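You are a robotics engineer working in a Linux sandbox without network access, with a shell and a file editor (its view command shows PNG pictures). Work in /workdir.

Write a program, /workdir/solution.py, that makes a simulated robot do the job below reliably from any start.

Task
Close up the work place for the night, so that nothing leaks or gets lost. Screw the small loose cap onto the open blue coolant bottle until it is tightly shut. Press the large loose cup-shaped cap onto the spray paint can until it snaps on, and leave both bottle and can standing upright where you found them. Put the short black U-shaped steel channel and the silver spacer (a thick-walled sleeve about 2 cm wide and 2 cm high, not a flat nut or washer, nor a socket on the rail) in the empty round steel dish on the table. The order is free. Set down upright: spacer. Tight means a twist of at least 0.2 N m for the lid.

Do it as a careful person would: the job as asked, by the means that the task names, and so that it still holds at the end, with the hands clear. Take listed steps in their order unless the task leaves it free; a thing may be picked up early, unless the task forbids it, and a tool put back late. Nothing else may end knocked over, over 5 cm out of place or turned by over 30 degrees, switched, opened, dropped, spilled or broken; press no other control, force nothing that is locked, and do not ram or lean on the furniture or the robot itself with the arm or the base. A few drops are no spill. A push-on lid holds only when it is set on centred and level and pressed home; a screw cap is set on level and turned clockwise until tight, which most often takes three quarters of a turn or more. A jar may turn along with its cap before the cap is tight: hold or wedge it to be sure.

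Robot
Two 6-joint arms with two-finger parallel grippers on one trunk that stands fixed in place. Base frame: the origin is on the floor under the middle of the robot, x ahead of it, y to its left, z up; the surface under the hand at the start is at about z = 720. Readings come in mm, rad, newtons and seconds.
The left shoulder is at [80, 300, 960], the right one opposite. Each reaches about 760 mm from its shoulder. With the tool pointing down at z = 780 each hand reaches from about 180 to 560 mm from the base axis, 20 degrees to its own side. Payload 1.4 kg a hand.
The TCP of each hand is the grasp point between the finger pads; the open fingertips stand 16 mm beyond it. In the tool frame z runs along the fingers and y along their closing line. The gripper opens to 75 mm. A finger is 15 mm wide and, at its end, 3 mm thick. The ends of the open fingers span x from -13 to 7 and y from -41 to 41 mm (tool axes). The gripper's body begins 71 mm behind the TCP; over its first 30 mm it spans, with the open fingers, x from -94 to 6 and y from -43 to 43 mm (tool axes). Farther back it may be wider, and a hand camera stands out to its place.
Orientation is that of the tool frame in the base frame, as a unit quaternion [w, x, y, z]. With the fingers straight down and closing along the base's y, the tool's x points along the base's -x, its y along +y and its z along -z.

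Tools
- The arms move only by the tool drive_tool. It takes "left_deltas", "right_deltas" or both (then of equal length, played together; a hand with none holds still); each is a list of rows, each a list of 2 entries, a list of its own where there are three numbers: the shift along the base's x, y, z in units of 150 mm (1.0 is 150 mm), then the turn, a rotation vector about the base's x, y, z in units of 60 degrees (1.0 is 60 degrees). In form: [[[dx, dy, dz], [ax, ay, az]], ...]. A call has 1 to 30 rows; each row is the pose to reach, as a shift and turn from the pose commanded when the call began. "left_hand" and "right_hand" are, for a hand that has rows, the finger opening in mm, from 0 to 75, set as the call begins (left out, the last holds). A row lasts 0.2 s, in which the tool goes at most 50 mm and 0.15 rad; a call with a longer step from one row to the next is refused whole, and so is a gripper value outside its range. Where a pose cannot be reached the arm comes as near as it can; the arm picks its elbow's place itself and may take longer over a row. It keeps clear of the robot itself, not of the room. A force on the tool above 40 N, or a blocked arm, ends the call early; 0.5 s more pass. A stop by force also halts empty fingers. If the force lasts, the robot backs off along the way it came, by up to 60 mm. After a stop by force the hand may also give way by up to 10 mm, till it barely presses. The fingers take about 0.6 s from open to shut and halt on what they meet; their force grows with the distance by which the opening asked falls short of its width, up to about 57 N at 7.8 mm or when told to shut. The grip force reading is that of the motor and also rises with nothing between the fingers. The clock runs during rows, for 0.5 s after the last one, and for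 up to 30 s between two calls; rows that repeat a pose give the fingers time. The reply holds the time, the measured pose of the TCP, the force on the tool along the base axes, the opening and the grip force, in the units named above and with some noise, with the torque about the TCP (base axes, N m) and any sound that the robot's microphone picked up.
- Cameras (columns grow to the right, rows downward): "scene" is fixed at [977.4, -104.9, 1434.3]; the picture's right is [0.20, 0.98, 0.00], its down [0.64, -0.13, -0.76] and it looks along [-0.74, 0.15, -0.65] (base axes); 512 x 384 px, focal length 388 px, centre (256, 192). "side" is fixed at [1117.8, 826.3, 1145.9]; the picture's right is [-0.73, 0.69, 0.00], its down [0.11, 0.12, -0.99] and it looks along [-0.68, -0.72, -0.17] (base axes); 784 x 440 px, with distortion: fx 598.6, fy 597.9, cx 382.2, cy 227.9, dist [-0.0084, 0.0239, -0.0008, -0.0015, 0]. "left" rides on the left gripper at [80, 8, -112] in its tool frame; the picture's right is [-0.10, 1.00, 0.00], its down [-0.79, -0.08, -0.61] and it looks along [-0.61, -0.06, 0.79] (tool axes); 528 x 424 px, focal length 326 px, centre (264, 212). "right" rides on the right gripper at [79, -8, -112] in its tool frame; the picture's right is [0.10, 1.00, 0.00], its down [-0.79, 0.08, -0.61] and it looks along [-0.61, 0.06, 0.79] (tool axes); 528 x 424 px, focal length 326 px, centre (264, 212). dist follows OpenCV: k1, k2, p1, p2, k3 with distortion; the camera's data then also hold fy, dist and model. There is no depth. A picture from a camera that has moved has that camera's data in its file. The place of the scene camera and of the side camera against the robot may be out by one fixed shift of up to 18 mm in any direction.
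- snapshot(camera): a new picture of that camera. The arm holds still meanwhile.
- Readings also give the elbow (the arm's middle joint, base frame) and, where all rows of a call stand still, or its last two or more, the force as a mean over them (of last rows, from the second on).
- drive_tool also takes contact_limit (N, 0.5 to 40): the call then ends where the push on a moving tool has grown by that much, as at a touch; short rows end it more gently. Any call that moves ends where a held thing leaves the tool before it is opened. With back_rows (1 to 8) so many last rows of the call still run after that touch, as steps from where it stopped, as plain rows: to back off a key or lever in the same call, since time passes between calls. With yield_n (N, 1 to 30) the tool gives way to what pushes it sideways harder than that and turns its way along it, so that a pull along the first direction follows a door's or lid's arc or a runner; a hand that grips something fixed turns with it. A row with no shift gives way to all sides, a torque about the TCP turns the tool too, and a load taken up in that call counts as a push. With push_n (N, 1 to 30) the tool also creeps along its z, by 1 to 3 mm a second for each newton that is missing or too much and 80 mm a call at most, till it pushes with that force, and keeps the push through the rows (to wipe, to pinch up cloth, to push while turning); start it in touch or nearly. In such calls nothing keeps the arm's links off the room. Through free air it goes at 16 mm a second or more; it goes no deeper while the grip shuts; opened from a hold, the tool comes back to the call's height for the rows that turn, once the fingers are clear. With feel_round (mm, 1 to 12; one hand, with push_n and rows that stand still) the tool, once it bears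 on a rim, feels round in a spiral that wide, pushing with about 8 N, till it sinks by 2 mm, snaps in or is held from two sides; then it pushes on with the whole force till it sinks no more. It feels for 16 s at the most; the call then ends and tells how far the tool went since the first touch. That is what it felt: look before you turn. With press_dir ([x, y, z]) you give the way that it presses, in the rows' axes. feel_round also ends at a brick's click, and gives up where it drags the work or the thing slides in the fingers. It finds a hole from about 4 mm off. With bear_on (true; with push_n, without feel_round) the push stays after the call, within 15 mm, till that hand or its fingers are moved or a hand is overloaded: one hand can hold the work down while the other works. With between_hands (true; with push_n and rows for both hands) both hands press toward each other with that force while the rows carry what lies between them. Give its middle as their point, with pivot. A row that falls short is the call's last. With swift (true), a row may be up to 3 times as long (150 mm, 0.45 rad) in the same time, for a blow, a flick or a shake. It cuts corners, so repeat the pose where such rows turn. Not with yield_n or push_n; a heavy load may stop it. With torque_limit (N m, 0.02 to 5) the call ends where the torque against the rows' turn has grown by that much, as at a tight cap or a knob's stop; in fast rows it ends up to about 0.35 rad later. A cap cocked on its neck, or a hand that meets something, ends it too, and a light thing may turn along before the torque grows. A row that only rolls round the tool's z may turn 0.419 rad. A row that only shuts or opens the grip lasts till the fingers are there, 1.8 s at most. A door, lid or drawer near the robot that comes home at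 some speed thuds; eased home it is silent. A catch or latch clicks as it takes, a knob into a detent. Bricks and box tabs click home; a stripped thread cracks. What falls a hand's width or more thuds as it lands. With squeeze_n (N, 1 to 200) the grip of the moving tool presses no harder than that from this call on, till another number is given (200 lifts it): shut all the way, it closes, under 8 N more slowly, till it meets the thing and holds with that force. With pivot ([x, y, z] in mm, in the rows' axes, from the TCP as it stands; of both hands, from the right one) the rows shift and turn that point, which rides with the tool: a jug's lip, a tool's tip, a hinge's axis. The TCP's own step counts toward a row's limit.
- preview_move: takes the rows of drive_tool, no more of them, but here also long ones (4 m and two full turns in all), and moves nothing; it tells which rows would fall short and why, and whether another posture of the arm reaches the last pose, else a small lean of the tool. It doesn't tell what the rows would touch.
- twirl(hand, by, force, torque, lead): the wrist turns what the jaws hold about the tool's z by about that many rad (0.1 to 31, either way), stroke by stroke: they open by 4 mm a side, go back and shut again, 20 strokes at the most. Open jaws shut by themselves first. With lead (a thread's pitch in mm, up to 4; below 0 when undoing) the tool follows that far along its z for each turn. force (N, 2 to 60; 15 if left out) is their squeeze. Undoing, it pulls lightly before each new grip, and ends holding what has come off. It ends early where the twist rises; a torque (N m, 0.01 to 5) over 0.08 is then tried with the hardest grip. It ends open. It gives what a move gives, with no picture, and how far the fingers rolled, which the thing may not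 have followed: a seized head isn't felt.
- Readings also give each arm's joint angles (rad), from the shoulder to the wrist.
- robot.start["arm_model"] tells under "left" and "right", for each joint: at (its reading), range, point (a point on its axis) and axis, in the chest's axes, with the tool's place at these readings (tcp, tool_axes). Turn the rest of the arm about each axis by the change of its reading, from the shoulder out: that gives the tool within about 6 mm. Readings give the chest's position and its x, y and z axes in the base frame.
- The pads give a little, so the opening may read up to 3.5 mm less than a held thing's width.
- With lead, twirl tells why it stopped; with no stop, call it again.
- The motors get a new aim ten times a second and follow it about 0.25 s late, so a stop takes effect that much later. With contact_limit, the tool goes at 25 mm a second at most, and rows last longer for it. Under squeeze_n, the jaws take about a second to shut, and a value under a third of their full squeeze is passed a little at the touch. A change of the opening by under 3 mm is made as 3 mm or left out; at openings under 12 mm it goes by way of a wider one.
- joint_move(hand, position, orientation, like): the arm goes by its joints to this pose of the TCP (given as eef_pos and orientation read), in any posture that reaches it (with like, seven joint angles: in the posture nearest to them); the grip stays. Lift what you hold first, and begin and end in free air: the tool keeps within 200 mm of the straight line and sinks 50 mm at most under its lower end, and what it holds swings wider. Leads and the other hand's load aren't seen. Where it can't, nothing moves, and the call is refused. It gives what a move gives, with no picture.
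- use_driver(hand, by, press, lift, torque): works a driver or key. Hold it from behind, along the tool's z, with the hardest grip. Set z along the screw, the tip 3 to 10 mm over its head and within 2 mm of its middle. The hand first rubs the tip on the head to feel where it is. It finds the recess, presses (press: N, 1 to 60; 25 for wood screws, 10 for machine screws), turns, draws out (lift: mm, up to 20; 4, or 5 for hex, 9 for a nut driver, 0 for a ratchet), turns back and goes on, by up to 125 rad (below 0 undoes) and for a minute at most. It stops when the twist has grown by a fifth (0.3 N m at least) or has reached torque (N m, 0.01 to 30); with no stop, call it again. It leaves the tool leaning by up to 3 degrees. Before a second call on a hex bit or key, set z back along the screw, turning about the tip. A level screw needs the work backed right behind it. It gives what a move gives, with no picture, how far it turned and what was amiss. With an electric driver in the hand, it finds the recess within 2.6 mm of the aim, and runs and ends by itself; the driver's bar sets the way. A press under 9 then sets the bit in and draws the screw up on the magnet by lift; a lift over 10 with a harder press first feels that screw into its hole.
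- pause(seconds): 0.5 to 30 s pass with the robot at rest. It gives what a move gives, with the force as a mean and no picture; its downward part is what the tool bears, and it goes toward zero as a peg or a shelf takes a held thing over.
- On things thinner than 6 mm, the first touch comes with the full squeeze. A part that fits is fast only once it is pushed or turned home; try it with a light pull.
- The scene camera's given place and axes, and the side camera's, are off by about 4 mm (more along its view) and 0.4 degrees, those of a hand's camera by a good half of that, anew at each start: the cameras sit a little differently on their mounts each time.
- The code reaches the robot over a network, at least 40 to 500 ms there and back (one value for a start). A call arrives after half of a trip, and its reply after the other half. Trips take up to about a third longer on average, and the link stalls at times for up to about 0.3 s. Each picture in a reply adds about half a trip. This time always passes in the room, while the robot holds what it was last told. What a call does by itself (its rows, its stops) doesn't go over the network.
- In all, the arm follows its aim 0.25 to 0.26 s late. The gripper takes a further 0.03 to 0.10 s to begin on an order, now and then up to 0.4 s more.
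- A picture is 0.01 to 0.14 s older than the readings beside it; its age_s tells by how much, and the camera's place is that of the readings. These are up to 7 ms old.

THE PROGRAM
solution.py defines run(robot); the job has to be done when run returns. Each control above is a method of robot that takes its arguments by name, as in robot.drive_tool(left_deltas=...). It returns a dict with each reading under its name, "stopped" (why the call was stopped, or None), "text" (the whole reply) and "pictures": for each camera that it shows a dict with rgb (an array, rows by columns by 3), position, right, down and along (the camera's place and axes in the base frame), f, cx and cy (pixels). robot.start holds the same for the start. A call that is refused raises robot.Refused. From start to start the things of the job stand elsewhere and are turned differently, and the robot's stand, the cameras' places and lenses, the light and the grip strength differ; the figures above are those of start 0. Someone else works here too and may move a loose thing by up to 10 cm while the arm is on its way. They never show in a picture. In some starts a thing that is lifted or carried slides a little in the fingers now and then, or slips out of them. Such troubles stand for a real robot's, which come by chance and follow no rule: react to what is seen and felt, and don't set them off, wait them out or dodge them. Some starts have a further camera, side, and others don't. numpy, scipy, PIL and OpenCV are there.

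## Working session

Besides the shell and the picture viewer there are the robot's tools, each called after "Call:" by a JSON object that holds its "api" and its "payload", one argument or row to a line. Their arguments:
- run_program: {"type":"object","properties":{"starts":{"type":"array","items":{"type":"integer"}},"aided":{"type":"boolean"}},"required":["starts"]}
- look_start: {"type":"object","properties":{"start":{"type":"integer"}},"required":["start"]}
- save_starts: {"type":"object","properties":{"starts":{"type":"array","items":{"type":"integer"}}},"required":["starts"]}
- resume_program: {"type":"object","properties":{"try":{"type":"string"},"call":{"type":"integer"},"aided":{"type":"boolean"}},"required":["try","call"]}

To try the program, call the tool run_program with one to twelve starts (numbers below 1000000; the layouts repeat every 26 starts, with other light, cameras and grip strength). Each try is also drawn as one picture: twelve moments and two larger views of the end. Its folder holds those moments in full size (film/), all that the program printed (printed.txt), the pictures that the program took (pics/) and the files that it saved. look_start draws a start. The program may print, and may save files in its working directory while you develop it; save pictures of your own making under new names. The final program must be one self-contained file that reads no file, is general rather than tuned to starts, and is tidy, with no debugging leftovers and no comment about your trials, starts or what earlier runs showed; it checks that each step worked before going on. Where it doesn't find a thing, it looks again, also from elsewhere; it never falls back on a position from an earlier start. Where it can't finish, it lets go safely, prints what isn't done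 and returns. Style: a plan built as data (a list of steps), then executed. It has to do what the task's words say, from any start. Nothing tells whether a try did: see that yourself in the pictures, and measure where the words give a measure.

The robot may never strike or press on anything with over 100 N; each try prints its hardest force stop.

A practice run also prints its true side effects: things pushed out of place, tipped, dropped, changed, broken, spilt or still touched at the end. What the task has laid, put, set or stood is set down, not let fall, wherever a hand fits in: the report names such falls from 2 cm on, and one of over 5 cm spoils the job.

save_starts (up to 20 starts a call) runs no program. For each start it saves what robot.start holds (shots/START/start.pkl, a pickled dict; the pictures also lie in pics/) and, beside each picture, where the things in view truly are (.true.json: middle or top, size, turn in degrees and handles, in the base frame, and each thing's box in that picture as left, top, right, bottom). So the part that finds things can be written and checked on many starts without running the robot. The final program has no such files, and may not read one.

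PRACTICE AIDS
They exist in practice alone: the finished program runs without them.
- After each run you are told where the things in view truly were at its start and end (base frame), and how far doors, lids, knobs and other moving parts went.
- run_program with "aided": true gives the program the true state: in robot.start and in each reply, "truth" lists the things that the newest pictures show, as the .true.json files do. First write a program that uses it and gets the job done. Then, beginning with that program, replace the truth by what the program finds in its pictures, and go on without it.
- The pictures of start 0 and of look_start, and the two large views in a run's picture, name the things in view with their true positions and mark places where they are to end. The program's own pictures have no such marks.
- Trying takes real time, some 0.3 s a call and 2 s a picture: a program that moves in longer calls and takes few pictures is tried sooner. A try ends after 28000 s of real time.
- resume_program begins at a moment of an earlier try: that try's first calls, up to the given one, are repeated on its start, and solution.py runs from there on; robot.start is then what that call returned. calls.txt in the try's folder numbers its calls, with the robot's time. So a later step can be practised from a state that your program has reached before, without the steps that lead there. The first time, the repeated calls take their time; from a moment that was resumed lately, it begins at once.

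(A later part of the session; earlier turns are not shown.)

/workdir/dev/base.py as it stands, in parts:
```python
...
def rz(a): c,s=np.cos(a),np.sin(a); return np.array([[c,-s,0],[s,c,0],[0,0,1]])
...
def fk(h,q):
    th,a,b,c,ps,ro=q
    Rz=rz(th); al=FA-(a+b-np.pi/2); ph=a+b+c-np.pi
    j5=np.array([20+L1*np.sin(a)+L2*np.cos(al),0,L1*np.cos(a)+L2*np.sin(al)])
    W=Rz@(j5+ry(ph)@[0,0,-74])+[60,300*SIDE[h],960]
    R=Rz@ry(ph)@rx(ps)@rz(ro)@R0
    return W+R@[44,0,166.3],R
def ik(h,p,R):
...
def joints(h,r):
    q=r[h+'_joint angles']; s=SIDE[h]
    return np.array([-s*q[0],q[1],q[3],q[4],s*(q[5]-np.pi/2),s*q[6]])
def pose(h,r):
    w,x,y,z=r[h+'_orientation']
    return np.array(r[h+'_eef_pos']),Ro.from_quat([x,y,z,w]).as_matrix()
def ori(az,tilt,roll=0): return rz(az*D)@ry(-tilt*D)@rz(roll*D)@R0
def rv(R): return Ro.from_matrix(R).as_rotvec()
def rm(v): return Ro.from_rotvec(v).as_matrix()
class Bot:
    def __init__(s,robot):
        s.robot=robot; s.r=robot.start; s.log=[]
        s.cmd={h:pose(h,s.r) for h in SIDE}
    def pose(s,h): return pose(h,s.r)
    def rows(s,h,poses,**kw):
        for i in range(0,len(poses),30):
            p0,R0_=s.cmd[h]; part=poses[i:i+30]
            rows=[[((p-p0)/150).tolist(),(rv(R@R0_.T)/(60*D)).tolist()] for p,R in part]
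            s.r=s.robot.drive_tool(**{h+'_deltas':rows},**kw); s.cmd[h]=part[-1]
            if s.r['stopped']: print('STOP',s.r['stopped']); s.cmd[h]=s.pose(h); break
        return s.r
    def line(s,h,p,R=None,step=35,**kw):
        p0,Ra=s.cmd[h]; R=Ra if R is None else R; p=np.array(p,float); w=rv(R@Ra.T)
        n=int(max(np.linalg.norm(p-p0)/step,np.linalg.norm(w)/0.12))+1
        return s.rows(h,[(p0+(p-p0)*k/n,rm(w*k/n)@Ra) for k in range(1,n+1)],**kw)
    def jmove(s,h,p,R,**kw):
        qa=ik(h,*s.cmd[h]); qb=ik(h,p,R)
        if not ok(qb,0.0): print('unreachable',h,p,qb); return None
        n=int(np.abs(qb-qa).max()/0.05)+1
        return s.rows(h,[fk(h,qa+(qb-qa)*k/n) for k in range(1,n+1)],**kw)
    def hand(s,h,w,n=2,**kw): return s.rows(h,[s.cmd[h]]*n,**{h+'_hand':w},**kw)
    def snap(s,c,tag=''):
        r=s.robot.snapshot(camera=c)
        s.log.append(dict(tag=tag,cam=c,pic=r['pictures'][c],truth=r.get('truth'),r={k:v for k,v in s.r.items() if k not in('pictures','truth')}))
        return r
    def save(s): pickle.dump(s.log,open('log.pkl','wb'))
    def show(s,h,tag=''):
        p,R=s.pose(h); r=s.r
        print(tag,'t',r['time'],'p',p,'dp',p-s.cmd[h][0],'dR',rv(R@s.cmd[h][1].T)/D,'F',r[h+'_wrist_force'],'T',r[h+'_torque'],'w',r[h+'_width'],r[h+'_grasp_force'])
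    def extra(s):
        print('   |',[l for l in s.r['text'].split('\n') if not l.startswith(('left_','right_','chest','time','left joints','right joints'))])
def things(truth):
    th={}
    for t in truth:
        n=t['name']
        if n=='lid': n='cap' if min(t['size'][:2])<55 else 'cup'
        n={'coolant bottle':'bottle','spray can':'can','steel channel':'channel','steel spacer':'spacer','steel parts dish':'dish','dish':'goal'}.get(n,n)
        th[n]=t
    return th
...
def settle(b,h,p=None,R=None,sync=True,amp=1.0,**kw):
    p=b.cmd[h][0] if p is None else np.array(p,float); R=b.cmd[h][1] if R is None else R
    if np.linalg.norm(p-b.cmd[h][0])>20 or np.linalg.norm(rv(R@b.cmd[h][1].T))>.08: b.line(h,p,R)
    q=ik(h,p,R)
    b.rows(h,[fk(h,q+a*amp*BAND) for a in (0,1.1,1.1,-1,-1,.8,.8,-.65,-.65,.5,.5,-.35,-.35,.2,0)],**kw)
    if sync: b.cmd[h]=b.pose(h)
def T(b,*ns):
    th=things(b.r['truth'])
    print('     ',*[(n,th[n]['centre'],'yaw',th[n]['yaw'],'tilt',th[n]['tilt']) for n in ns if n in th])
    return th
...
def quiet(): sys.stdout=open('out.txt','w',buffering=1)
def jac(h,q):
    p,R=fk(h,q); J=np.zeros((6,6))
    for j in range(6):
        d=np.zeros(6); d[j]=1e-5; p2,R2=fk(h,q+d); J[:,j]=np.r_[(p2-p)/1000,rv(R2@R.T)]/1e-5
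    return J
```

```bash
cd /workdir; cat dev/ov.py dev/vl.py dev/mont.py dev/lay.py; cat shots/0/pics/000_scene.true.json | head -c 3000
```

```text
import sys; sys.path.insert(0,'/workdir/dev')
from base import *; from mont import mont; import cv2
def camRt(p): return np.array([p['right'],p['down'],p['along']]),np.array(p['position'],float)
def proj(p,X,Rt=None):
    R,t=camRt(p) if Rt is None else Rt
    c=(np.asarray(X,float)-t)@R.T
    return np.stack([p['cx']+p['f']*c[...,0]/c[...,2],p['cy']+p['f']*c[...,1]/c[...,2]],-1),c[...,2]
def circ(x,y,z,r,n=40): a=np.linspace(0,2*np.pi,n); return np.c_[x+r*np.cos(a),y+r*np.sin(a),np.full(n,z)]
def outlines(truth):
    out=[]
    for t in truth:
        if 'centre' not in t or 'size' not in t: continue
        x,y,z=t['centre']; n=t['name']; z0,z1=t['foot_top_z']; r=t['size'][0]/2
        if n in('lid','steel spacer'): out+=[circ(x,y,z0,r),circ(x,y,z1,r)]
        elif n in('washer','steel parts dish'): out.append(circ(x,y,z1,r))
        elif n=='spray can': out+=[circ(x,y,z0,r),circ(x,y,z1,7),circ(x,y,z0+148,r)]
        elif n=='coolant bottle': out.append(circ(x,y,z1,17))
        if n in('steel channel','coolant bottle'):
            a,b=t['size'][0]/2,t['size'][1]/2
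            for zz in (z0,z1)[:2 if n=='steel channel' else 1]: out.append(np.array([[a,b,0],[a,-b,0],[-a,-b,0],[-a,b,0],[a,b,0]])@rz(t['yaw']*D).T+[x,y,zz])
    return out
def draw(p,curves,Rt=None,k=1,col=(0,255,0),im=None):
    if im is None: im=cv2.resize(p['rgb'],None,fx=k,fy=k,interpolation=cv2.INTER_CUBIC)
    for c in curves:
        u,z=proj(p,c,Rt)
        if (z>20).all(): cv2.polylines(im,[np.round((u*k-0.5)*16).astype(np.int32)],False,col,1,cv2.LINE_AA,4)
    return im
if __name__=='__main__':
    L=pickle.load(open(sys.argv[1],'rb')); ids=[int(a) for a in sys.argv[2:]]
    mont([draw(L[i]['pic'],outlines(L[i]['truth'])) for i in ids],3,'/workdir/v/a.png',ids)
import sys; sys.path.insert(0,'/workdir/dev')
from mont import *
import glob
d=glob.glob(f'/workdir/runs/{int(sys.argv[1]):03d}_*')[0]
L=pickle.load(open(d+'/log.pkl','rb'))
ids=[int(a) for a in sys.argv[2:]] or list(range(len(L)))
k=1 if len(ids)<=9 else 0.72 if len(ids)<=16 else 0.58
mont([cv2.resize(L[i]['pic']['rgb'][:,-528:] if L[i]['cam']=='side' else L[i]['pic']['rgb'],None,fx=k,fy=k,interpolation=cv2.INTER_AREA) for i in ids],3 if k==1 else 4 if k>.7 else 5,'/workdir/v/a.png',[f"{i} {L[i]['tag']}" for i in ids])
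import pickle,sys,cv2,numpy as np
def mont(ims,cols,out,labels=None):
    h=max(i.shape[0] for i in ims); w=max(i.shape[1] for i in ims)
    rows=(len(ims)+cols-1)//cols
    M=np.zeros((rows*h,cols*w,3),np.uint8)
    for k,i in enumerate(ims):
        i=i.copy()
        if labels: cv2.putText(i,str(labels[k]),(4,16),0,0.55,(255,255,0),2)
        M[k//cols*h:k//cols*h+i.shape[0],k%cols*w:k%cols*w+i.shape[1]]=i
    cv2.imwrite(out,M[...,::-1])
if __name__=='__main__':
    cam=sys.argv[1]; ss=[int(a) for a in sys.argv[3:]]
    ims=[pickle.load(open(f'shots/{s}/start.pkl','rb'))['pictures'][cam]['rgb'] for s in ss]
    mont(ims,3,sys.argv[2],ss)
import json,pickle,glob,sys
import numpy as np
for s in range(40):
    d=pickle.load(open(f'shots/{s}/start.pkl','rb'))
    th={}
    for f in glob.glob(f'shots/{s}/pics/*.true.json'):
        for t in json.load(open(f))['things']:
            n=t['name']
            if n=='lid': n='cap' if t['size'][0]<55 else 'cup'
            if n in('coolant bottle','spray can','steel channel','steel spacer','cap','cup','steel parts dish'):
                th[n]=t
    print(s,list(d['pictures']),d['left_eef_pos'],d['right_eef_pos'],d['chest position'], d['pictures']['scene']['position'],d['pictures']['scene']['f'])
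    for n in('coolant bottle','cap','spray can','cup','steel channel','steel spacer','steel parts dish'):
        t=th.get(n)
        print('    ',n, (t['centre'],t['size'],t['yaw'],t['tilt'],t['foot_top_z']) if t else None)
{"time_s": 0.0, "things": [{"name": "coolant bottle", "centre": [430.0, 225.0, 831.0], "size": [117.0, 58.0, 223.0], "yaw": -151.0, "tilt": 0, "foot_top_z": [720.0, 943.0], "box": [324, 179, 385, 270]}, {"name": "spray can", "centre": [346.0, -219.0, 809.0], "size": [66.0, 66.0, 179.0], "yaw": -113.0, "tilt": 0, "foot_top_z": [720.0, 899.0], "box": [128, 197, 169, 267]}, {"name": "steel channel", "centre": [333.0, -127.0, 733.0], "size": [48.0, 34.0, 26.0], "yaw": 113.0, "tilt": 0, "foot_top_z": [720.0, 746.0], "box": [180, 230, 206, 254]}, {"name": "dish", "top": [562.0, -40.0, 734.0], "size": [94.0, 94.0], "yaw": 83.0}, {"name": "steel spacer", "centre": [349.0, -12.0, 730.0], "size": [20.0, 19.0, 20.0], "yaw": -147.0, "tilt": 0, "foot_top_z": [720.0, 740.0], "box": [238, 234, 246, 246]}, {"name": "lid", "centre": [520.0, -220.0, 746.0], "size": [66.0, 66.0, 51.0], "yaw": -90.0, "tilt": 0, "foot_top_z": [720.0, 771.0], "box": [134, 294, 172, 337]}, {"name": "cross screwdriver", "centre": [615.0, -400.0, 735.0], "size": [204.0, 34.0, 31.0], "yaw": -86.0, "tilt": 0, "foot_top_z": [720.0, 751.0], "handles": [[611.0, -344.0, 735.0]], "box": [48, 360, 111, 384]}, {"name": "lid", "centre": [540.0, 200.0, 731.0], "size": [40.0, 40.0, 22.0], "yaw": -90.0, "tilt": 0, "foot_top_z": [720.0, 742.0], "box": [346, 280, 366, 302]}, {"name": "flat screwdriver", "centre": [665.0, -420.0, 735.0], "size": [214.0, 34.0, 31.0], "yaw": -83.0, "tilt": 0, "foot_top_z": [720.0, 751.0], "handles": [[658.0, -360.0, 735.0]]}, {"name": "washer", "centre": [600.0, 290.0, 721.0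], "size": [24.0, 24.0, 3.0], "yaw": -90.0, "tilt": 0, "foot_top_z": [720.0, 723.0], "box": [402, 305, 414, 316]}, {"name": "washer", "centre": [600.0, 350.0, 721.0], "size": [24.0, 24.0, 3.0], "yaw": -90.0, "tilt": 0, "foot_top_z": [720.0, 723.0], "box": [428, 300, 441, 310]}, {"name": "steel parts dish", "centre": [562.0, -40.0, 741.0], "size": [150.0, 146.0, 42.0], "yaw": 83.0, "tilt": 0, "foot_top_z": [720.0, 762.0], "box": [208, 280, 286, 352]}, {"name": "washer", "centre": [608.0, 320.0, 721.0], "size": [24.0, 24.0, 3.0], "yaw": -90.0, "tilt": 0, "foot_top_z": [720.0, 723.0], "box": [417, 305, 429, 316]}, {"name": "nut", "centre": [607.0, 454.0, 724.0], "size": [19.0, 16.0, 8.0], "yaw": -40.0, "tilt": 0, "foot_top_z": [720.0, 728.0], "box": [476, 294, 486, 303]}, {"name": "nut", "centre": [601.0, 482.0, 724.0], "size": [19.0, 16.0, 8.0], "yaw": -65.0, "tilt": 0, "foot_top_z": [720.0, 728.0], "box": [486, 289, 497, 298]}, {"name": "sponge", "centre": [750.0, -330.0, 736.0], "corners": [[801.0, -313.0, 723.0], [714.0, -289.0, 723.0], [699.0, -347.0, 723.0], [786.0, -371.0, 749.0]], "top_z": 752.0}]}
```

```bash
cd /workdir; python dev/mont.py scene v/a.png 0 1 2 3 4 5 6 7 8; python dev/lay.py | awk '/^[0-9]/{printf "\n%s ",$1; next} {sub(/^ +/,""); split($0,a,"("); n=a[1]; gsub(/coolant |spray |steel |parts /,"",n); if (a[2]=="") {printf "%s- ",n; next}; split(a[2],b,"]"); gsub(/[\[ ]|\.0/,"",b[1]); split(b[1],c,","); split(b[3],d,","); printf "%s%s,%s",n,c[1],c[2]; if (n ~ /bottle|channel/) printf "/%d",d[2]; printf " "}' | head -28
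```

```text
0 bottle 430,225/-151 cap 540,200 can 346,-219 cup 520,-220 channel 333,-127/113 spacer 349,-12 dish 562,-40 
1 bottle 396,195/-87 cap 540,200 can 414,-266 cup 520,-220 channel 372,-70/-92 spacer 323,-40 dish 542,35 
2 bottle 390,260/-138 cap 540,250 can 405,-240 cup 520,-170 channel 345,73/-90 spacer 450,171 dish 501,8 
3 bottle 426,301/75 cap None- can 429,-231 cup 570,-220 channel 470,-137/4 spacer 397,121 dish 607,36 
4 bottle 460,258/70 cap 540,200 can 407,-211 cup 520,-220 channel 375,-77/57 spacer 483,145 dish 543,-35 
5 bottle 455,316/-120 cap None- can 471,-256 cup 570,-220 channel 402,-12/-94 spacer 418,57 dish 578,-39 
6 bottle 484,101/119 cap 640,150 can 499,-345 cup 620,-270 channel 480,-74/-160 spacer 505,-147 dish 648,-108 
7 bottle 444,155/-45 cap 590,200 can 496,-314 cup 570,-220 channel 558,-105/54 spacer 386,27 dish 614,32 
8 bottle 427,231/-11 cap 590,200 can 416,-186 cup 570,-220 channel 463,-22/49 spacer 382,116 dish 614,16 
9 bottle 429,255/-178 cap 590,150 can 543,-176 cup 570,-270 channel 432,-100/-4 spacer 475,-32 dish 614,-26 
10 bottle 478,355/-102 cap None- can 364,-166 cup 520,-170 channel 373,43/-67 spacer 412,113 dish 552,-14 
11 bottle 423,211/80 cap 590,150 can 439,-339 cup 570,-270 channel 438,-139/16 spacer 465,45 dish 611,-131 
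12 bottle 479,306/96 cap None- can 393,-129 cup 520,-220 channel 345,63/29 spacer 401,-40 dish None- 
13 bottle 456,276/108 cap 540,250 can 359,-58 cup 520,-170 channel 409,39/-97 spacer 404,131 dish 548,121 
14 bottle 508,254/25 cap 590,150 can 414,-262 cup 570,-270 channel 408,-50/89 spacer 515,122 dish 574,-81 
15 bottle 430,171/94 cap 590,150 can 473,-341 cup 570,-270 channel 456,-199/97 spacer 478,-5 dish 598,-97 
16 bottle 453,162/-131 cap 590,150 can 452,-268 cup 570,-270 channel 396,-141/-94 spacer 399,55 dish 602,-52 
17 bottle 460,249/-137 cap 590,200 can 445,-255 cup 570,-220 channel 399,-23/63 spacer 521,120 dish 585,-66 
18 bottle 465,278/-84 cap 540,200 can 400,-287 cup 520,-220 channel 331,-156/49 spacer 420,161 dish 550,5 
19 bottle 428,225/-78 cap 590,150 can 404,-205 cup 570,-270 channel 398,-45/-44 spacer 396,64 dish 566,-93 
20 bottle 441,142/-92 cap 540,200 can 432,-278 cup 520,-220 channel 362,6/149 spacer 367,151 dish 534,-36 
21 bottle 488,273/104 cap 590,200 can 480,-309 cup 570,-220 channel 534,-144/86 spacer 395,-50 dish 561,34 
22 bottle 413,250/-113 cap 590,200 can 431,-187 cup 570,-220 channel 463,-73/74 spacer 428,123 dish 598,12 
23 bottle 409,241/179 cap 590,150 can 420,-309 cup 570,-270 channel 396,-88/56 spacer 479,-11 dish None- 
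24 bottle 479,293/104 cap None- can 500,-291 cup 620,-220 channel 512,-77/-31 spacer 464,82 dish None- 
25 bottle 426,202/-120 cap 590,200 can 447,-296 cup 570,-220 channel 432,-11/98 spacer 454,-74 dish 611,13 
26 bottle 430,225/-151 cap 540,200 can 346,-219 cup 520,-220 channel 333,-127/113 spacer 349,-12 dish 562,-40 
```

View /workdir/v/a.png

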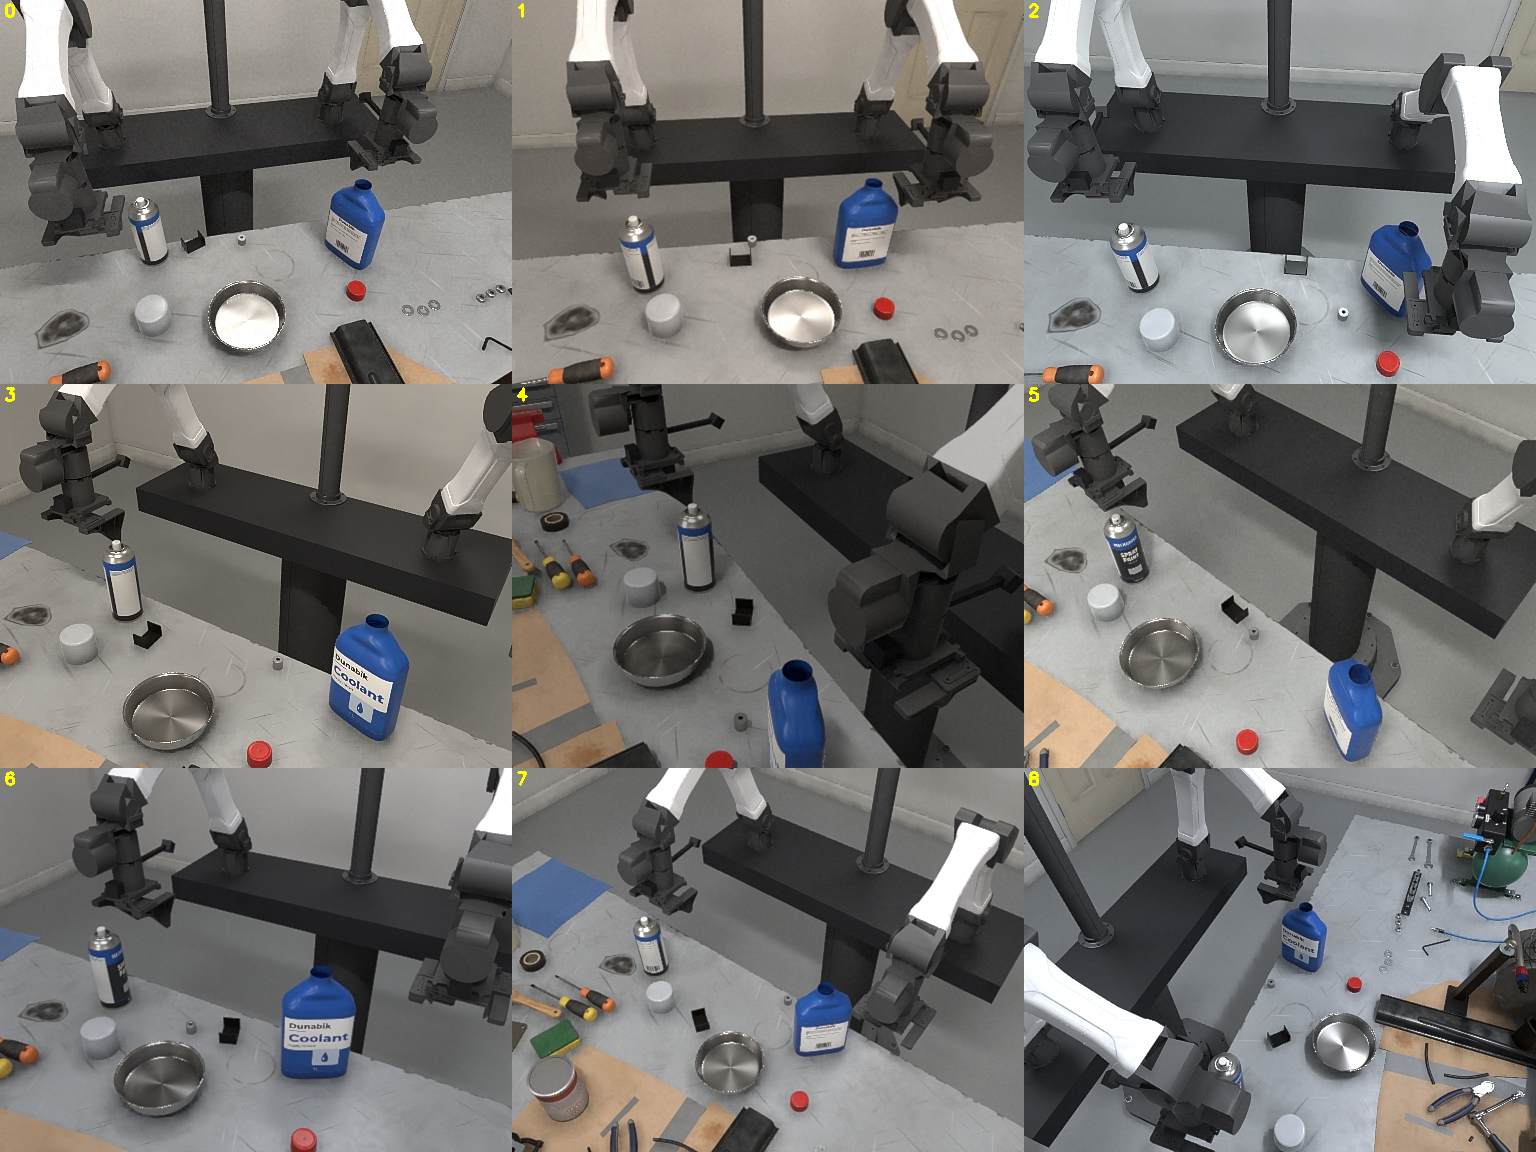

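```bash
cd /workdir; cat > solution.py <<'EOF'
import sys; sys.path.insert(0,'/workdir/dev')
from base import *
E_=rm(np.array([-0.8,2.3,3.2])*D); ER=rm(np.array([2.5,1.5,4.4])*D)
def run(robot):
    quiet()
    b=Bot(robot); h='left'; g='right'
    b.show(h); T(b,'cap','bottle')
    p0,R0_=b.cmd[h]
    b.rows(h,[b.cmd[h]]*10,push_n=8,feel_round=5,press_dir=[0,0,-1]); b.extra(); b.show(h,'felt'); T(b,'cap','bottle')
    b.snap(h,'seated'); b.snap(g,'seated')
    p,R=b.pose(h)
    b.cmd[h]=b.pose(h)
    settle(b,h,[p0[0],p0[1],p[2]],R0_,sync=False,amp=.5); b.show(h,'relax'); T(b,'cap','bottle')
    c=b.cmd[h][0].copy(); Rs=R0_
    for s in range(5):
        for k in range(1,5):
            b.line(h,c,rz(-22*k*D)@Rs); b.show(h,f's{s} {k}'); T(b,'cap','bottle')
            if abs(b.r['left_torque'][2])>0.6: break
        if s==0: b.snap(h,'turned'); b.snap(g,'turned')
        if abs(b.r['left_torque'][2])>0.6: break
        b.hand(h,60); b.line(h,c,Rs); settle(b,h,sync=False,amp=.7); b.hand(h,0,n=1,squeeze_n=30); b.show(h,'regrip'); T(b,'cap','bottle')
    b.snap(h,'end'); b.snap(g,'end')
    b.save()
EOF
```

```text
(no output)
```

Call:
{"api": "resume_program", "payload": {
  "try": "011_start10",
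  "call": 40,
  "aided": true
}}

```text
start 10: the program ran to its end; ended at 143 s after 33 calls; force stops 0; side effects: motor oil is still touched; motor oil/cap is still touched; picture: runs/012_start10/film.png
truly, at the start (base frame, mm): coolant bottle middle [478.0, 355.0, 831.0], turned -102.0 degrees; spray can middle [364.0, -166.0, 809.0], turned 15.0 degrees; steel channel middle [373.0, 43.0, 733.0], turned -67.0 degrees; dish top [552.0, -14.0, 734.0], turned 14.0 degrees; steel spacer middle [412.0, 113.0, 730.0], turned -25.0 degrees; lid middle [520.0, -170.0, 746.0], turned -90.0 degrees; cross screwdriver middle [615.0, -350.0, 735.0], turned -86.0 degrees; flat screwdriver middle [665.0, -370.0, 735.0], turned -83.0 degrees; nut middle [595.0, 560.0, 724.0], turned -90.0 degrees; nut middle [601.0, 532.0, 724.0], turned -65.0 degrees; nut middle [607.0, 504.0, 724.0], turned -40.0 degrees; socket middle [612.0, 636.0, 742.0], turned -90.0 degrees; steel parts dish middle [552.0, -14.0, 741.0], turned 14.0 degrees; insulating tape middle [625.0, -535.0, 729.0], turned -90.0 degrees; socket middle [612.0, 669.0, 742.0], turned -90.0 degrees; socket middle [612.0, 702.0, 742.0], turned -90.0 degrees
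truly, at the end (base frame, mm): coolant bottle middle [489.0, 354.0, 832.0], turned -105.0 degrees; spray can middle [364.0, -166.0, 809.0], turned 15.0 degrees; steel channel middle [373.0, 43.0, 733.0], turned -67.0 degrees; dish top [552.0, -14.0, 734.0], turned 14.0 degrees; steel spacer middle [412.0, 113.0, 730.0], turned -25.0 degrees; lid middle [490.0, 355.0, 936.0], turned 27.0 degrees; washer middle [600.0, 340.0, 721.0], turned -90.0 degrees; washer middle [608.0, 370.0, 721.0], turned -90.0 degrees; washer middle [600.0, 400.0, 721.0], turned -90.0 degrees; nut middle [607.0, 504.0, 724.0], turned -40.0 degrees; nut middle [601.0, 532.0, 724.0], turned -65.0 degrees; nut middle [595.0, 560.0, 724.0], turned -90.0 degrees; hex key middle [730.0, 480.0, 722.0], turned -140.0 degrees; air line plug middle [716.0, 545.0, 726.0], turned -90.0 degrees; large washer middle [831.0, 318.0, 943.0], turned -82.0 degrees; big bolt middle [832.0, 317.0, 949.0], turned -82.0 degrees
```

```bash
cd /workdir; d=$(ls -d runs/* | tail -1); echo $d; sed -e 's/\.0\b//g; s/  */ /g' $d/out.txt | cut -c1-220
```

```text
runs/012_start10
 t 78.2 p [479.7 350.9 973. ] dp [0. 0. 0.] dR [0. 0. 0.] F [-3.3, 0.3, -2.1] T [0.02, -0.03, -0.02] w 38.9 29.5
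 ('cap', [481, 354, 961], 'yaw', -60, 'tilt', 0) ('bottle', [482, 355, 832], 'yaw', -102, 'tilt', 2)
STOP stopped in row 10 (left hand): it sank and bears again, or is held from two sides; the commanded pose is now the measured one
 | ['the left tool went since the first touch: [1.5, 0.1, -15.7]', 'stopped in row 10 (left hand): it sank and bears again, or is held from two sides; the commanded pose is now the measured one']
felt t 85.7 p [483.3 351. 951.1] dp [0. 0. 0.] dR [0. 0. 0.] F [1.1, -0.2, 0.7] T [-0.03, 0.01, -0.02] w 38.9 30
 ('cap', [485, 355, 939], 'yaw', -60, 'tilt', 1) ('bottle', [484, 354, 832], 'yaw', -102, 'tilt', 1)
relax t 90.1 p [483.6 351.7 951. ] dp [ 3.9 0.8 -0.1] dR [ 0.49 -0.83 0.31] F [-5.7, -0.1, -3.7] T [0.05, -0.28, -0.04] w 38.9 29.4
 ('cap', [485, 354, 939], 'yaw', -60, 'tilt', 1) ('bottle', [483, 354, 832], 'yaw', -102, 'tilt', 1)
s0 1 t 91.9 p [482.8 352.6 951.1] dp [ 3.1 1.7 -0. ] dR [ 0.58 -0.47 0.55] F [-3.9, -1.1, -0.4] T [0.01, -0.06, 0.06] w 38.9 29.9
 ('cap', [486, 354, 939], 'yaw', -82, 'tilt', 1) ('bottle', [484, 354, 832], 'yaw', -102, 'tilt', 1)
s0 2 t 93.4 p [481.5 353.9 951.2] dp [1.8 3. 0.1] dR [ 0.89 -0.17 0.64] F [1.6, 0.8, 0.1] T [0.04, -0.08, 0.12] w 38.9 29.7
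 ('cap', [487, 353, 938], 'yaw', -103, 'tilt', 1) ('bottle', [484, 353, 832], 'yaw', -102, 'tilt', 1)
s0 3 t 94.9 p [480.7 355.4 950.5] dp [ 1. 4.5 -0.6] dR [ 1.51 -0.95 0.92] F [-4.5, -0.8, -2.6] T [0.07, -0.03, 0.12] w 38.9 29.6
 ('cap', [487, 353, 938], 'yaw', -125, 'tilt', 1) ('bottle', [485, 353, 832], 'yaw', -102, 'tilt', 1)
s0 4 t 96.5 p [482.1 356.6 950.1] dp [ 2.4 5.7 -1. ] dR [ 2.08 -0.98 0.69] F [-3.9, -0.5, -2.7] T [0.1, -0.07, 0.09] w 38.9 30.3
 ('cap', [488, 352, 938], 'yaw', -147, 'tilt', 1) ('bottle', [486, 353, 832], 'yaw', -102, 'tilt', 1)
regrip t 107.5 p [481.3 350.4 949.1] dp [ 1.6 -0.5 -2. ] dR [-0.55 -0.15 -0.1 ] F [-9.1, -0.1, -0.1] T [-0.05, -0.08, -0.08] w 38.9 30.9
 ('cap', [483, 355, 938], 'yaw', -146, 'tilt', 1) ('bottle', [482, 354, 832], 'yaw', -102, 'tilt', 1)
s1 1 t 109 p [480.5 351.6 949.7] dp [ 0.8 0.7 -1.4] dR [0.41 0.09 0.65] F [4, 0.3, 3] T [-0.06, 0.13, 0.12] w 38.9 30.2
 ('cap', [485, 354, 938], 'yaw', -168, 'tilt', 1) ('bottle', [484, 354, 832], 'yaw', -102, 'tilt', 1)
s1 2 t 110.7 p [479.6 354. 949.7] dp [-0.1 3.1 -1.4] dR [1.11 0.1 0.56] F [-0.4, -0.2, 0.4] T [0.1, -0.04, 0.08] w 38.9 29.9
 ('cap', [486, 353, 937], 'yaw', 170, 'tilt', 1) ('bottle', [484, 354, 832], 'yaw', -102, 'tilt', 1)
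s1 3 t 112.3 p [480.2 356.6 949.2] dp [ 0.5 5.7 -1.9] dR [ 1.62 -0.27 0.79] F [0.3, 0.5, 0.6] T [0.12, -0.11, 0.13] w 38.9 30.8
 ('cap', [487, 353, 937], 'yaw', 148, 'tilt', 1) ('bottle', [486, 353, 832], 'yaw', -102, 'tilt', 1)
s1 4 t 113.9 p [482.3 358. 948.9] dp [ 2.6 7.1 -2.2] dR [ 2.23 -0.68 0.45] F [-6.9, -1.1, 0] T [0.15, -0.08, 0.17] w 38.9 30.7
 ('cap', [489, 352, 937], 'yaw', 126, 'tilt', 1) ('bottle', [487, 352, 832], 'yaw', -102, 'tilt', 1)
regrip t 124.2 p [481.8 350.3 948.6] dp [ 2.1 -0.6 -2.5] dR [-0.4 -0.2 -0.08] F [-0.4, 0, -0.4] T [-0.07, -0.05, -0.1] w 38.6 30.9
 ('cap', [485, 354, 937], 'yaw', 127, 'tilt', 1) ('bottle', [483, 354, 832], 'yaw', -102, 'tilt', 1)
s2 1 t 125.7 p [481.4 352.1 948.8] dp [ 1.7 1.2 -2.3] dR [0.33 0.55 0.42] F [2.7, -1.6, 1.2] T [0.19, 0, 0.12] w 38.4 31.2
 ('cap', [487, 353, 937], 'yaw', 105, 'tilt', 1) ('bottle', [484, 353, 832], 'yaw', -102, 'tilt', 1)
s2 2 t 127.3 p [479.8 354.1 949. ] dp [ 0.1 3.2 -2.1] dR [1.04 0.55 0.78] F [3.9, 0.6, 2.4] T [0.09, 0.09, 0.12] w 38.4 30.4
 ('cap', [487, 353, 937], 'yaw', 84, 'tilt', 1) ('bottle', [485, 353, 832], 'yaw', -102, 'tilt', 1)
s2 3 t 128.8 p [479.5 355.6 948.5] dp [-0.2 4.7 -2.6] dR [ 1.75 -0.05 0.8 ] F [-1, 0.8, 0.4] T [0.11, -0.1, 0.13] w 38.4 30.2
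 ('cap', [487, 353, 936], 'yaw', 62, 'tilt', 1) ('bottle', [485, 353, 832], 'yaw', -102, 'tilt', 1)
s2 4 t 130.4 p [482.2 358.7 947.8] dp [ 2.5 7.8 -3.3] dR [ 2.2 -0.43 1.67] F [-8.7, -2.7, 0.2] T [0.23, -0.21, 0.39] w 38.4 30.6
 ('cap', [489, 352, 936], 'yaw', 41, 'tilt', 1) ('bottle', [487, 352, 832], 'yaw', -103, 'tilt', 1)
regrip t 140.8 p [480.9 349.8 947.4] dp [ 1.2 -1.1 -3.7] dR [-0.47 0.04 -0.32] F [-3.4, 0.2, 1.7] T [-0.07, -0.07, 0.07] w 38.6 30.2
 ('cap', [485, 355, 936], 'yaw', 42, 'tilt', 1) ('bottle', [484, 354, 832], 'yaw', -102, 'tilt', 1)
s3 1 t 142.3 p [482.7 351.5 948.2] dp [ 3. 0.6 -2.9] dR [-0.38 -0.28 3.91] F [-1.7, -2, -0.7] T [0.05, 0.02, 0.72] w 38.4 29.4
 ('cap', [490, 355, 936], 'yaw', 27, 'tilt', 1) ('bottle', [488, 354, 832], 'yaw', -105, 'tilt', 1)
```

```bash
cd /workdir; python - <<'EOF'
import re
s=open('dev/base.py').read()
s=s.replace("s.robot=robot; s.r=robot.start; s.log=[]","s.robot=robot; s.r=robot.start; s.log=[]; s.trace=[]")
s=s.replace("        return s.r\n    def line","        s.trace.append((h,ik(h,*s.cmd[h]),joints(h,s.r),s.r[h+'_wrist_force'],s.r[h+'_torque'],s.r['stopped']))\n        if 'heard' in s.r['text']: print([l for l in s.r['text'].split('\\n') if 'heard' in l])\n        return s.r\n    def line")
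s=s.replace("def save(s): pickle.dump(s.log,open('log.pkl','wb'))","def save(s): pickle.dump(s.log,open('log.pkl','wb')); pickle.dump(s.trace,open('trace.pkl','wb'))")
open('dev/base.py','w').write(s)
EOF
cat > dev/o.sh <<'EOF'
#!/bin/bash
d=$(ls -d /workdir/runs/* | tail -1); echo $d; sed -e 's/\.0\b//g; s/  */ /g; s/[][(),'"'"']//g' $d/out.txt | cut -c1-${1:-220}
EOF
chmod +x dev/o.sh
cat > solution.py <<'EOF'
import sys; sys.path.insert(0,'/workdir/dev')
from base import *
E_=rm(np.array([-0.8,2.3,3.2])*D); ER=rm(np.array([2.5,1.5,4.4])*D)
def run(robot):
    quiet()
    b=Bot(robot); g='left'; h='right'
    b.line(h,b.cmd[h][0]+[0,0,110]); b.line(g,b.cmd[g][0]+[0,0,110])
    R=ori(-10,20)@ER.T; dp=np.array([1,3,5])
    b.jmove(h,[450,-230,1000],R); b.snap(h,'far'); b.r['truth']=b.log[-1]['truth']
    R=ori(35,20)@ER.T
    b.jmove(h,[500,-190,960],R)
    settle(b,h,np.array([520,-170,820])+dp,R); b.snap(h,'hover')
    settle(b,h,np.array([520,-170,795])+dp,R); b.snap(h,'hover')
    settle(b,h,np.array([520,-170,757])+dp,R,amp=.3); b.snap(h,'at'); T(b,'cup')
    b.hand(h,0,n=1,squeeze_n=20); b.show(h,'shut'); T(b,'cup'); b.snap(h,'shut')
    b.line(h,b.cmd[h][0]+[0,0,60]); b.show(h,'lift'); T(b,'cup'); b.snap(h,'lift')
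    b.line(h,[510,-170,990]); 
    R=ori(20,20)@ER.T
    b.jmove(h,[340,-175,1000],R); b.snap(h,'can'); b.r['truth']=b.log[-1]['truth']
    for z in (960,935,930):
        th=things(b.r['truth']); d=np.array(th['can']['centre'][:2]+[z])-th['cup']['centre']
        settle(b,h,b.pose(h)[0]+d,R); b.show(h); T(b,'cup','can'); b.snap(h,str(z))
    b.rows(h,[b.cmd[h]])
    b.save()
EOF
```

```text
(no output)
```

Call:
{"api": "run_program", "payload": {
  "starts": [10],
  "aided": true
}}

```text
start 10: the program ran to its end; ended at 51 s after 30 calls; force stops 0; side effects: spray paint/cap is still touched; picture: runs/013_start10/film.png
truly, at the start (base frame, mm): coolant bottle middle [478.0, 355.0, 831.0], turned -102.0 degrees; spray can middle [364.0, -166.0, 809.0], turned 15.0 degrees; steel channel middle [373.0, 43.0, 733.0], turned -67.0 degrees; dish top [552.0, -14.0, 734.0], turned 14.0 degrees; steel spacer middle [412.0, 113.0, 730.0], turned -25.0 degrees; lid middle [520.0, -170.0, 746.0], turned -90.0 degrees; cross screwdriver middle [615.0, -350.0, 735.0], turned -86.0 degrees; flat screwdriver middle [665.0, -370.0, 735.0], turned -83.0 degrees; nut middle [595.0, 560.0, 724.0], turned -90.0 degrees; nut middle [601.0, 532.0, 724.0], turned -65.0 degrees; nut middle [607.0, 504.0, 724.0], turned -40.0 degrees; socket middle [612.0, 636.0, 742.0], turned -90.0 degrees; steel parts dish middle [552.0, -14.0, 741.0], turned 14.0 degrees; insulating tape middle [625.0, -535.0, 729.0], turned -90.0 degrees; socket middle [612.0, 669.0, 742.0], turned -90.0 degrees; socket middle [612.0, 702.0, 742.0], turned -90.0 degrees
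truly, at the end (base frame, mm): coolant bottle middle [478.0, 355.0, 831.0], turned -102.0 degrees; spray can middle [364.0, -166.0, 809.0], turned 15.0 degrees; steel channel middle [373.0, 43.0, 733.0], turned -67.0 degrees; dish top [552.0, -14.0, 734.0], turned 14.0 degrees; steel spacer middle [412.0, 113.0, 730.0], turned -25.0 degrees; lid middle [363.0, -167.0, 931.0], turned -105.0 degrees; steel parts dish middle [552.0, -14.0, 741.0], turned 14.0 degrees; cross screwdriver middle [615.0, -350.0, 735.0], turned -86.0 degrees; nut middle [595.0, 560.0, 724.0], turned -90.0 degrees; nut middle [601.0, 532.0, 724.0], turned -65.0 degrees; socket middle [612.0, 636.0, 742.0], turned -90.0 degrees; flat screwdriver middle [665.0, -370.0, 735.0], turned -83.0 degrees; nut middle [607.0, 504.0, 724.0], turned -40.0 degrees; socket middle [612.0, 669.0, 742.0], turned -90.0 degrees; socket middle [612.0, 702.0, 742.0], turned -90.0 degrees; washer middle [600.0, 400.0, 721.0], turned -90.0 degrees
truly, parts that move: pliers handle turns from 0 (shut) to 28 (open) degrees: 0 at the start, 0 to 0 on the way, 0 at the end
```

```bash
cd /workdir; dev/o.sh; python dev/vl.py 13; tail -2 runs/013*/calls.txt | cut -c1-150
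```

```text
/workdir/runs/013_start10
 cup 520 -170 746 yaw -90 tilt 0
shut t 27.2 p  524.1 -165.3 767.  dp 0.2 0.1 0.1 dR  0.04 -0.11 -0.01 F 3.6 0.8 1 T -0.06 0.14 -0.02 w 64.3 19.7
 cup 519 -169 746 yaw -90 tilt 0
lift t 28.8 p  520.1 -167.1 814.8 dp  -3.8 -1.7 -12.1 dR -0.34 1. -0.11 F -1.3 0.1 -2.4 T 0 -0.09 0.02 w 64.3 20.1
 cup 514 -170 793 yaw -90 tilt 1
 t 40.5 p  367. -160.3 977.8 dp 0. 0. 0. dR 0. 0. 0. F -1.6 -0.2 -1.2 T 0 -0.01 -0.01 w 64.3 19.6
 cup 364 -167 957 yaw -105 tilt 1 can 364 -166 809 yaw 15 tilt 0
 t 45.5 p  366.9 -160.1 954.9 dp 0. 0. 0. dR 0. 0. 0. F -0.7 0 -0.6 T -0.01 -0.02 -0.02 w 64.3 19.8
 cup 363 -165 934 yaw -104 tilt 1 can 364 -166 809 yaw 15 tilt 0
 t 49.6 p  366.9 -161.1 951.5 dp 0. 0. 0. dR 0. 0. 0. F -1.2 -0.1 -1.5 T 0.02 -0.02 -0.02 w 64.3 19.6
 cup 363 -167 931 yaw -105 tilt 1 can 364 -166 809 yaw 15 tilt 0
29 49.8 s snapshot
30 50.8 s drive_tool
```

View /workdir/v/a.png

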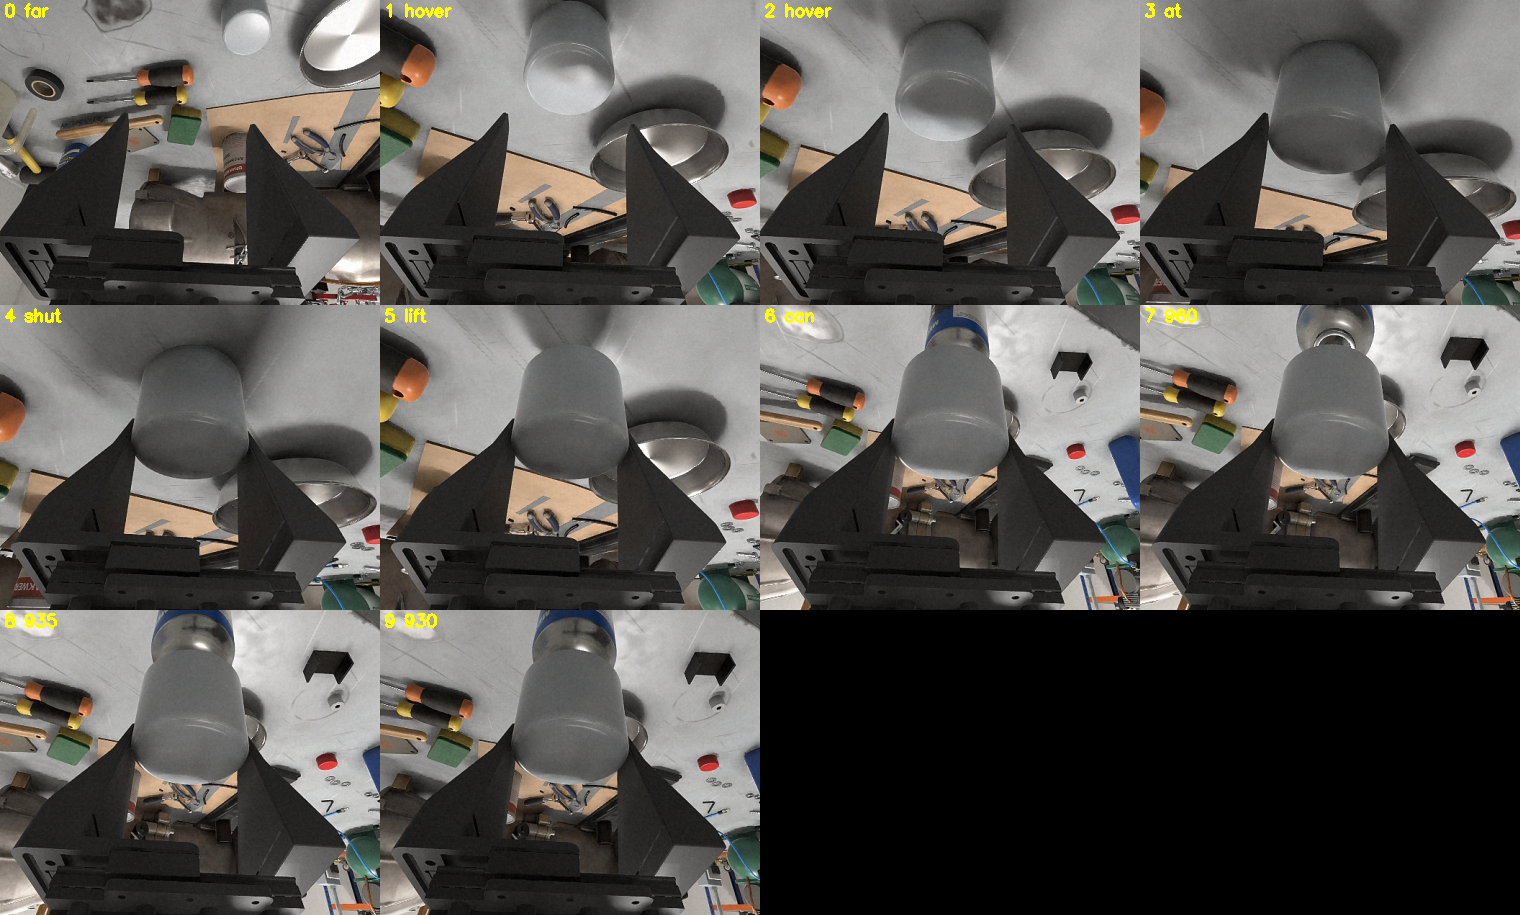

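```bash
cd /workdir; cat > dev/kq.py <<'EOF'
import sys; sys.path.insert(0,'/workdir/dev')
from base import *; import glob
A=[];B=[]
for n in sys.argv[1:]:
  for h,qc,q,F,Tq,st in pickle.load(open(glob.glob(f'/workdir/runs/{int(n):03d}_*/trace.pkl')[0],'rb')):
    if st or qc is None: continue
    A.append(q-qc); B.append(jac(h,q).T@np.r_[F,Tq])
A=np.array(A);B=np.array(B)
for j in range(6):
    k=np.polyfit(A[:,j],B[:,j],1); print(j,k,np.corrcoef(A[:,j],B[:,j])[0,1].round(2),A[:,j].std()/D)
EOF
python dev/kq.py 13
cat > solution.py <<'EOF'
import sys; sys.path.insert(0,'/workdir/dev')
from base import *
KQ=np.array([80,80,80,10,10,10.])
def run(robot):
    quiet()
    b=Bot(robot); h='right'
    p0,R=b.pose(h)
    for dz in (10,20,25,30,35):
        settle(b,h,p0-[0,0,dz],R,sync=False,amp=.5); b.show(h); T(b,'cup','can')
    b.snap(h,'touch'); b.snap('side')
    p=b.pose(h)[0]; pt=np.r_[p0[:2],p[2]]; q=ik(h,pt,R); J=jac(h,q)
    for F in (4,8,12,16,20,24,28,32,20,10,0):
        b.line(h,*fk(h,q+(J.T@[0,0,-F,0,0,0])/KQ)); b.rows(h,[b.cmd[h]]*2)
        pp,RR=b.pose(h); print(F,'off',pp-pt,rv(RR@R.T)/D,'F',b.r[h+'_wrist_force'],b.r[h+'_torque'],b.r[h+'_width']); T(b,'cup','can')
    b.snap(h,'pressed'); b.snap('side')
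    b.hand(h,75); b.line(h,b.cmd[h][0]+[0,0,50]); T(b,'cup','can'); b.snap(h,'end'); b.snap('side');  b.snap('scene')
    b.save()
EOF
```

```text
0 [-13.03   0.05] -0.17 0.13702984991925024
1 [15.5  0.2] 0.15 0.4710630764858473
2 [46.19  0.02] 0.4 0.8304858063695799
3 [-27.74   0.15] -0.2 0.47806426352480447
4 [9.73 0.  ] 0.6 0.23050399186943
5 [ 5.08 -0.  ] 0.21 0.21288446450181894
```

Call:
{"api": "resume_program", "payload": {
  "try": "013_start10",
  "call": 30,
  "aided": true
}}

```text
start 10: the program ran to its end; ended at 98 s after 36 calls; force stops 0; side effects: none; picture: runs/014_start10/film.png
truly, at the start (base frame, mm): coolant bottle middle [478.0, 355.0, 831.0], turned -102.0 degrees; spray can middle [364.0, -166.0, 809.0], turned 15.0 degrees; steel channel middle [373.0, 43.0, 733.0], turned -67.0 degrees; dish top [552.0, -14.0, 734.0], turned 14.0 degrees; steel spacer middle [412.0, 113.0, 730.0], turned -25.0 degrees; lid middle [520.0, -170.0, 746.0], turned -90.0 degrees; cross screwdriver middle [615.0, -350.0, 735.0], turned -86.0 degrees; flat screwdriver middle [665.0, -370.0, 735.0], turned -83.0 degrees; nut middle [595.0, 560.0, 724.0], turned -90.0 degrees; nut middle [601.0, 532.0, 724.0], turned -65.0 degrees; nut middle [607.0, 504.0, 724.0], turned -40.0 degrees; socket middle [612.0, 636.0, 742.0], turned -90.0 degrees; steel parts dish middle [552.0, -14.0, 741.0], turned 14.0 degrees; insulating tape middle [625.0, -535.0, 729.0], turned -90.0 degrees; socket middle [612.0, 669.0, 742.0], turned -90.0 degrees; socket middle [612.0, 702.0, 742.0], turned -90.0 degrees
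truly, at the end (base frame, mm): coolant bottle middle [478.0, 355.0, 831.0], turned -102.0 degrees; spray can middle [361.0, -168.0, 809.0], turned 15.0 degrees; steel channel middle [373.0, 43.0, 733.0], turned -67.0 degrees; dish top [552.0, -14.0, 734.0], turned 14.0 degrees; steel spacer middle [412.0, 113.0, 730.0], turned -25.0 degrees; lid middle [361.0, -168.0, 893.0], turned -104.0 degrees; steel parts dish middle [552.0, -14.0, 741.0], turned 14.0 degrees; cross screwdriver middle [615.0, -350.0, 735.0], turned -86.0 degrees; nut middle [595.0, 560.0, 724.0], turned -90.0 degrees; nut middle [601.0, 532.0, 724.0], turned -65.0 degrees; socket middle [612.0, 636.0, 742.0], turned -90.0 degrees; nut middle [607.0, 504.0, 724.0], turned -40.0 degrees; socket middle [612.0, 669.0, 742.0], turned -90.0 degrees; flat screwdriver middle [665.0, -370.0, 735.0], turned -83.0 degrees; socket middle [612.0, 702.0, 742.0], turned -90.0 degrees; washer middle [600.0, 400.0, 721.0], turned -90.0 degrees
truly, parts that move: pliers handle turns from 0 (shut) to 28 (open) degrees: 0 at the start, 0 to 0 on the way, 0 at the end
```

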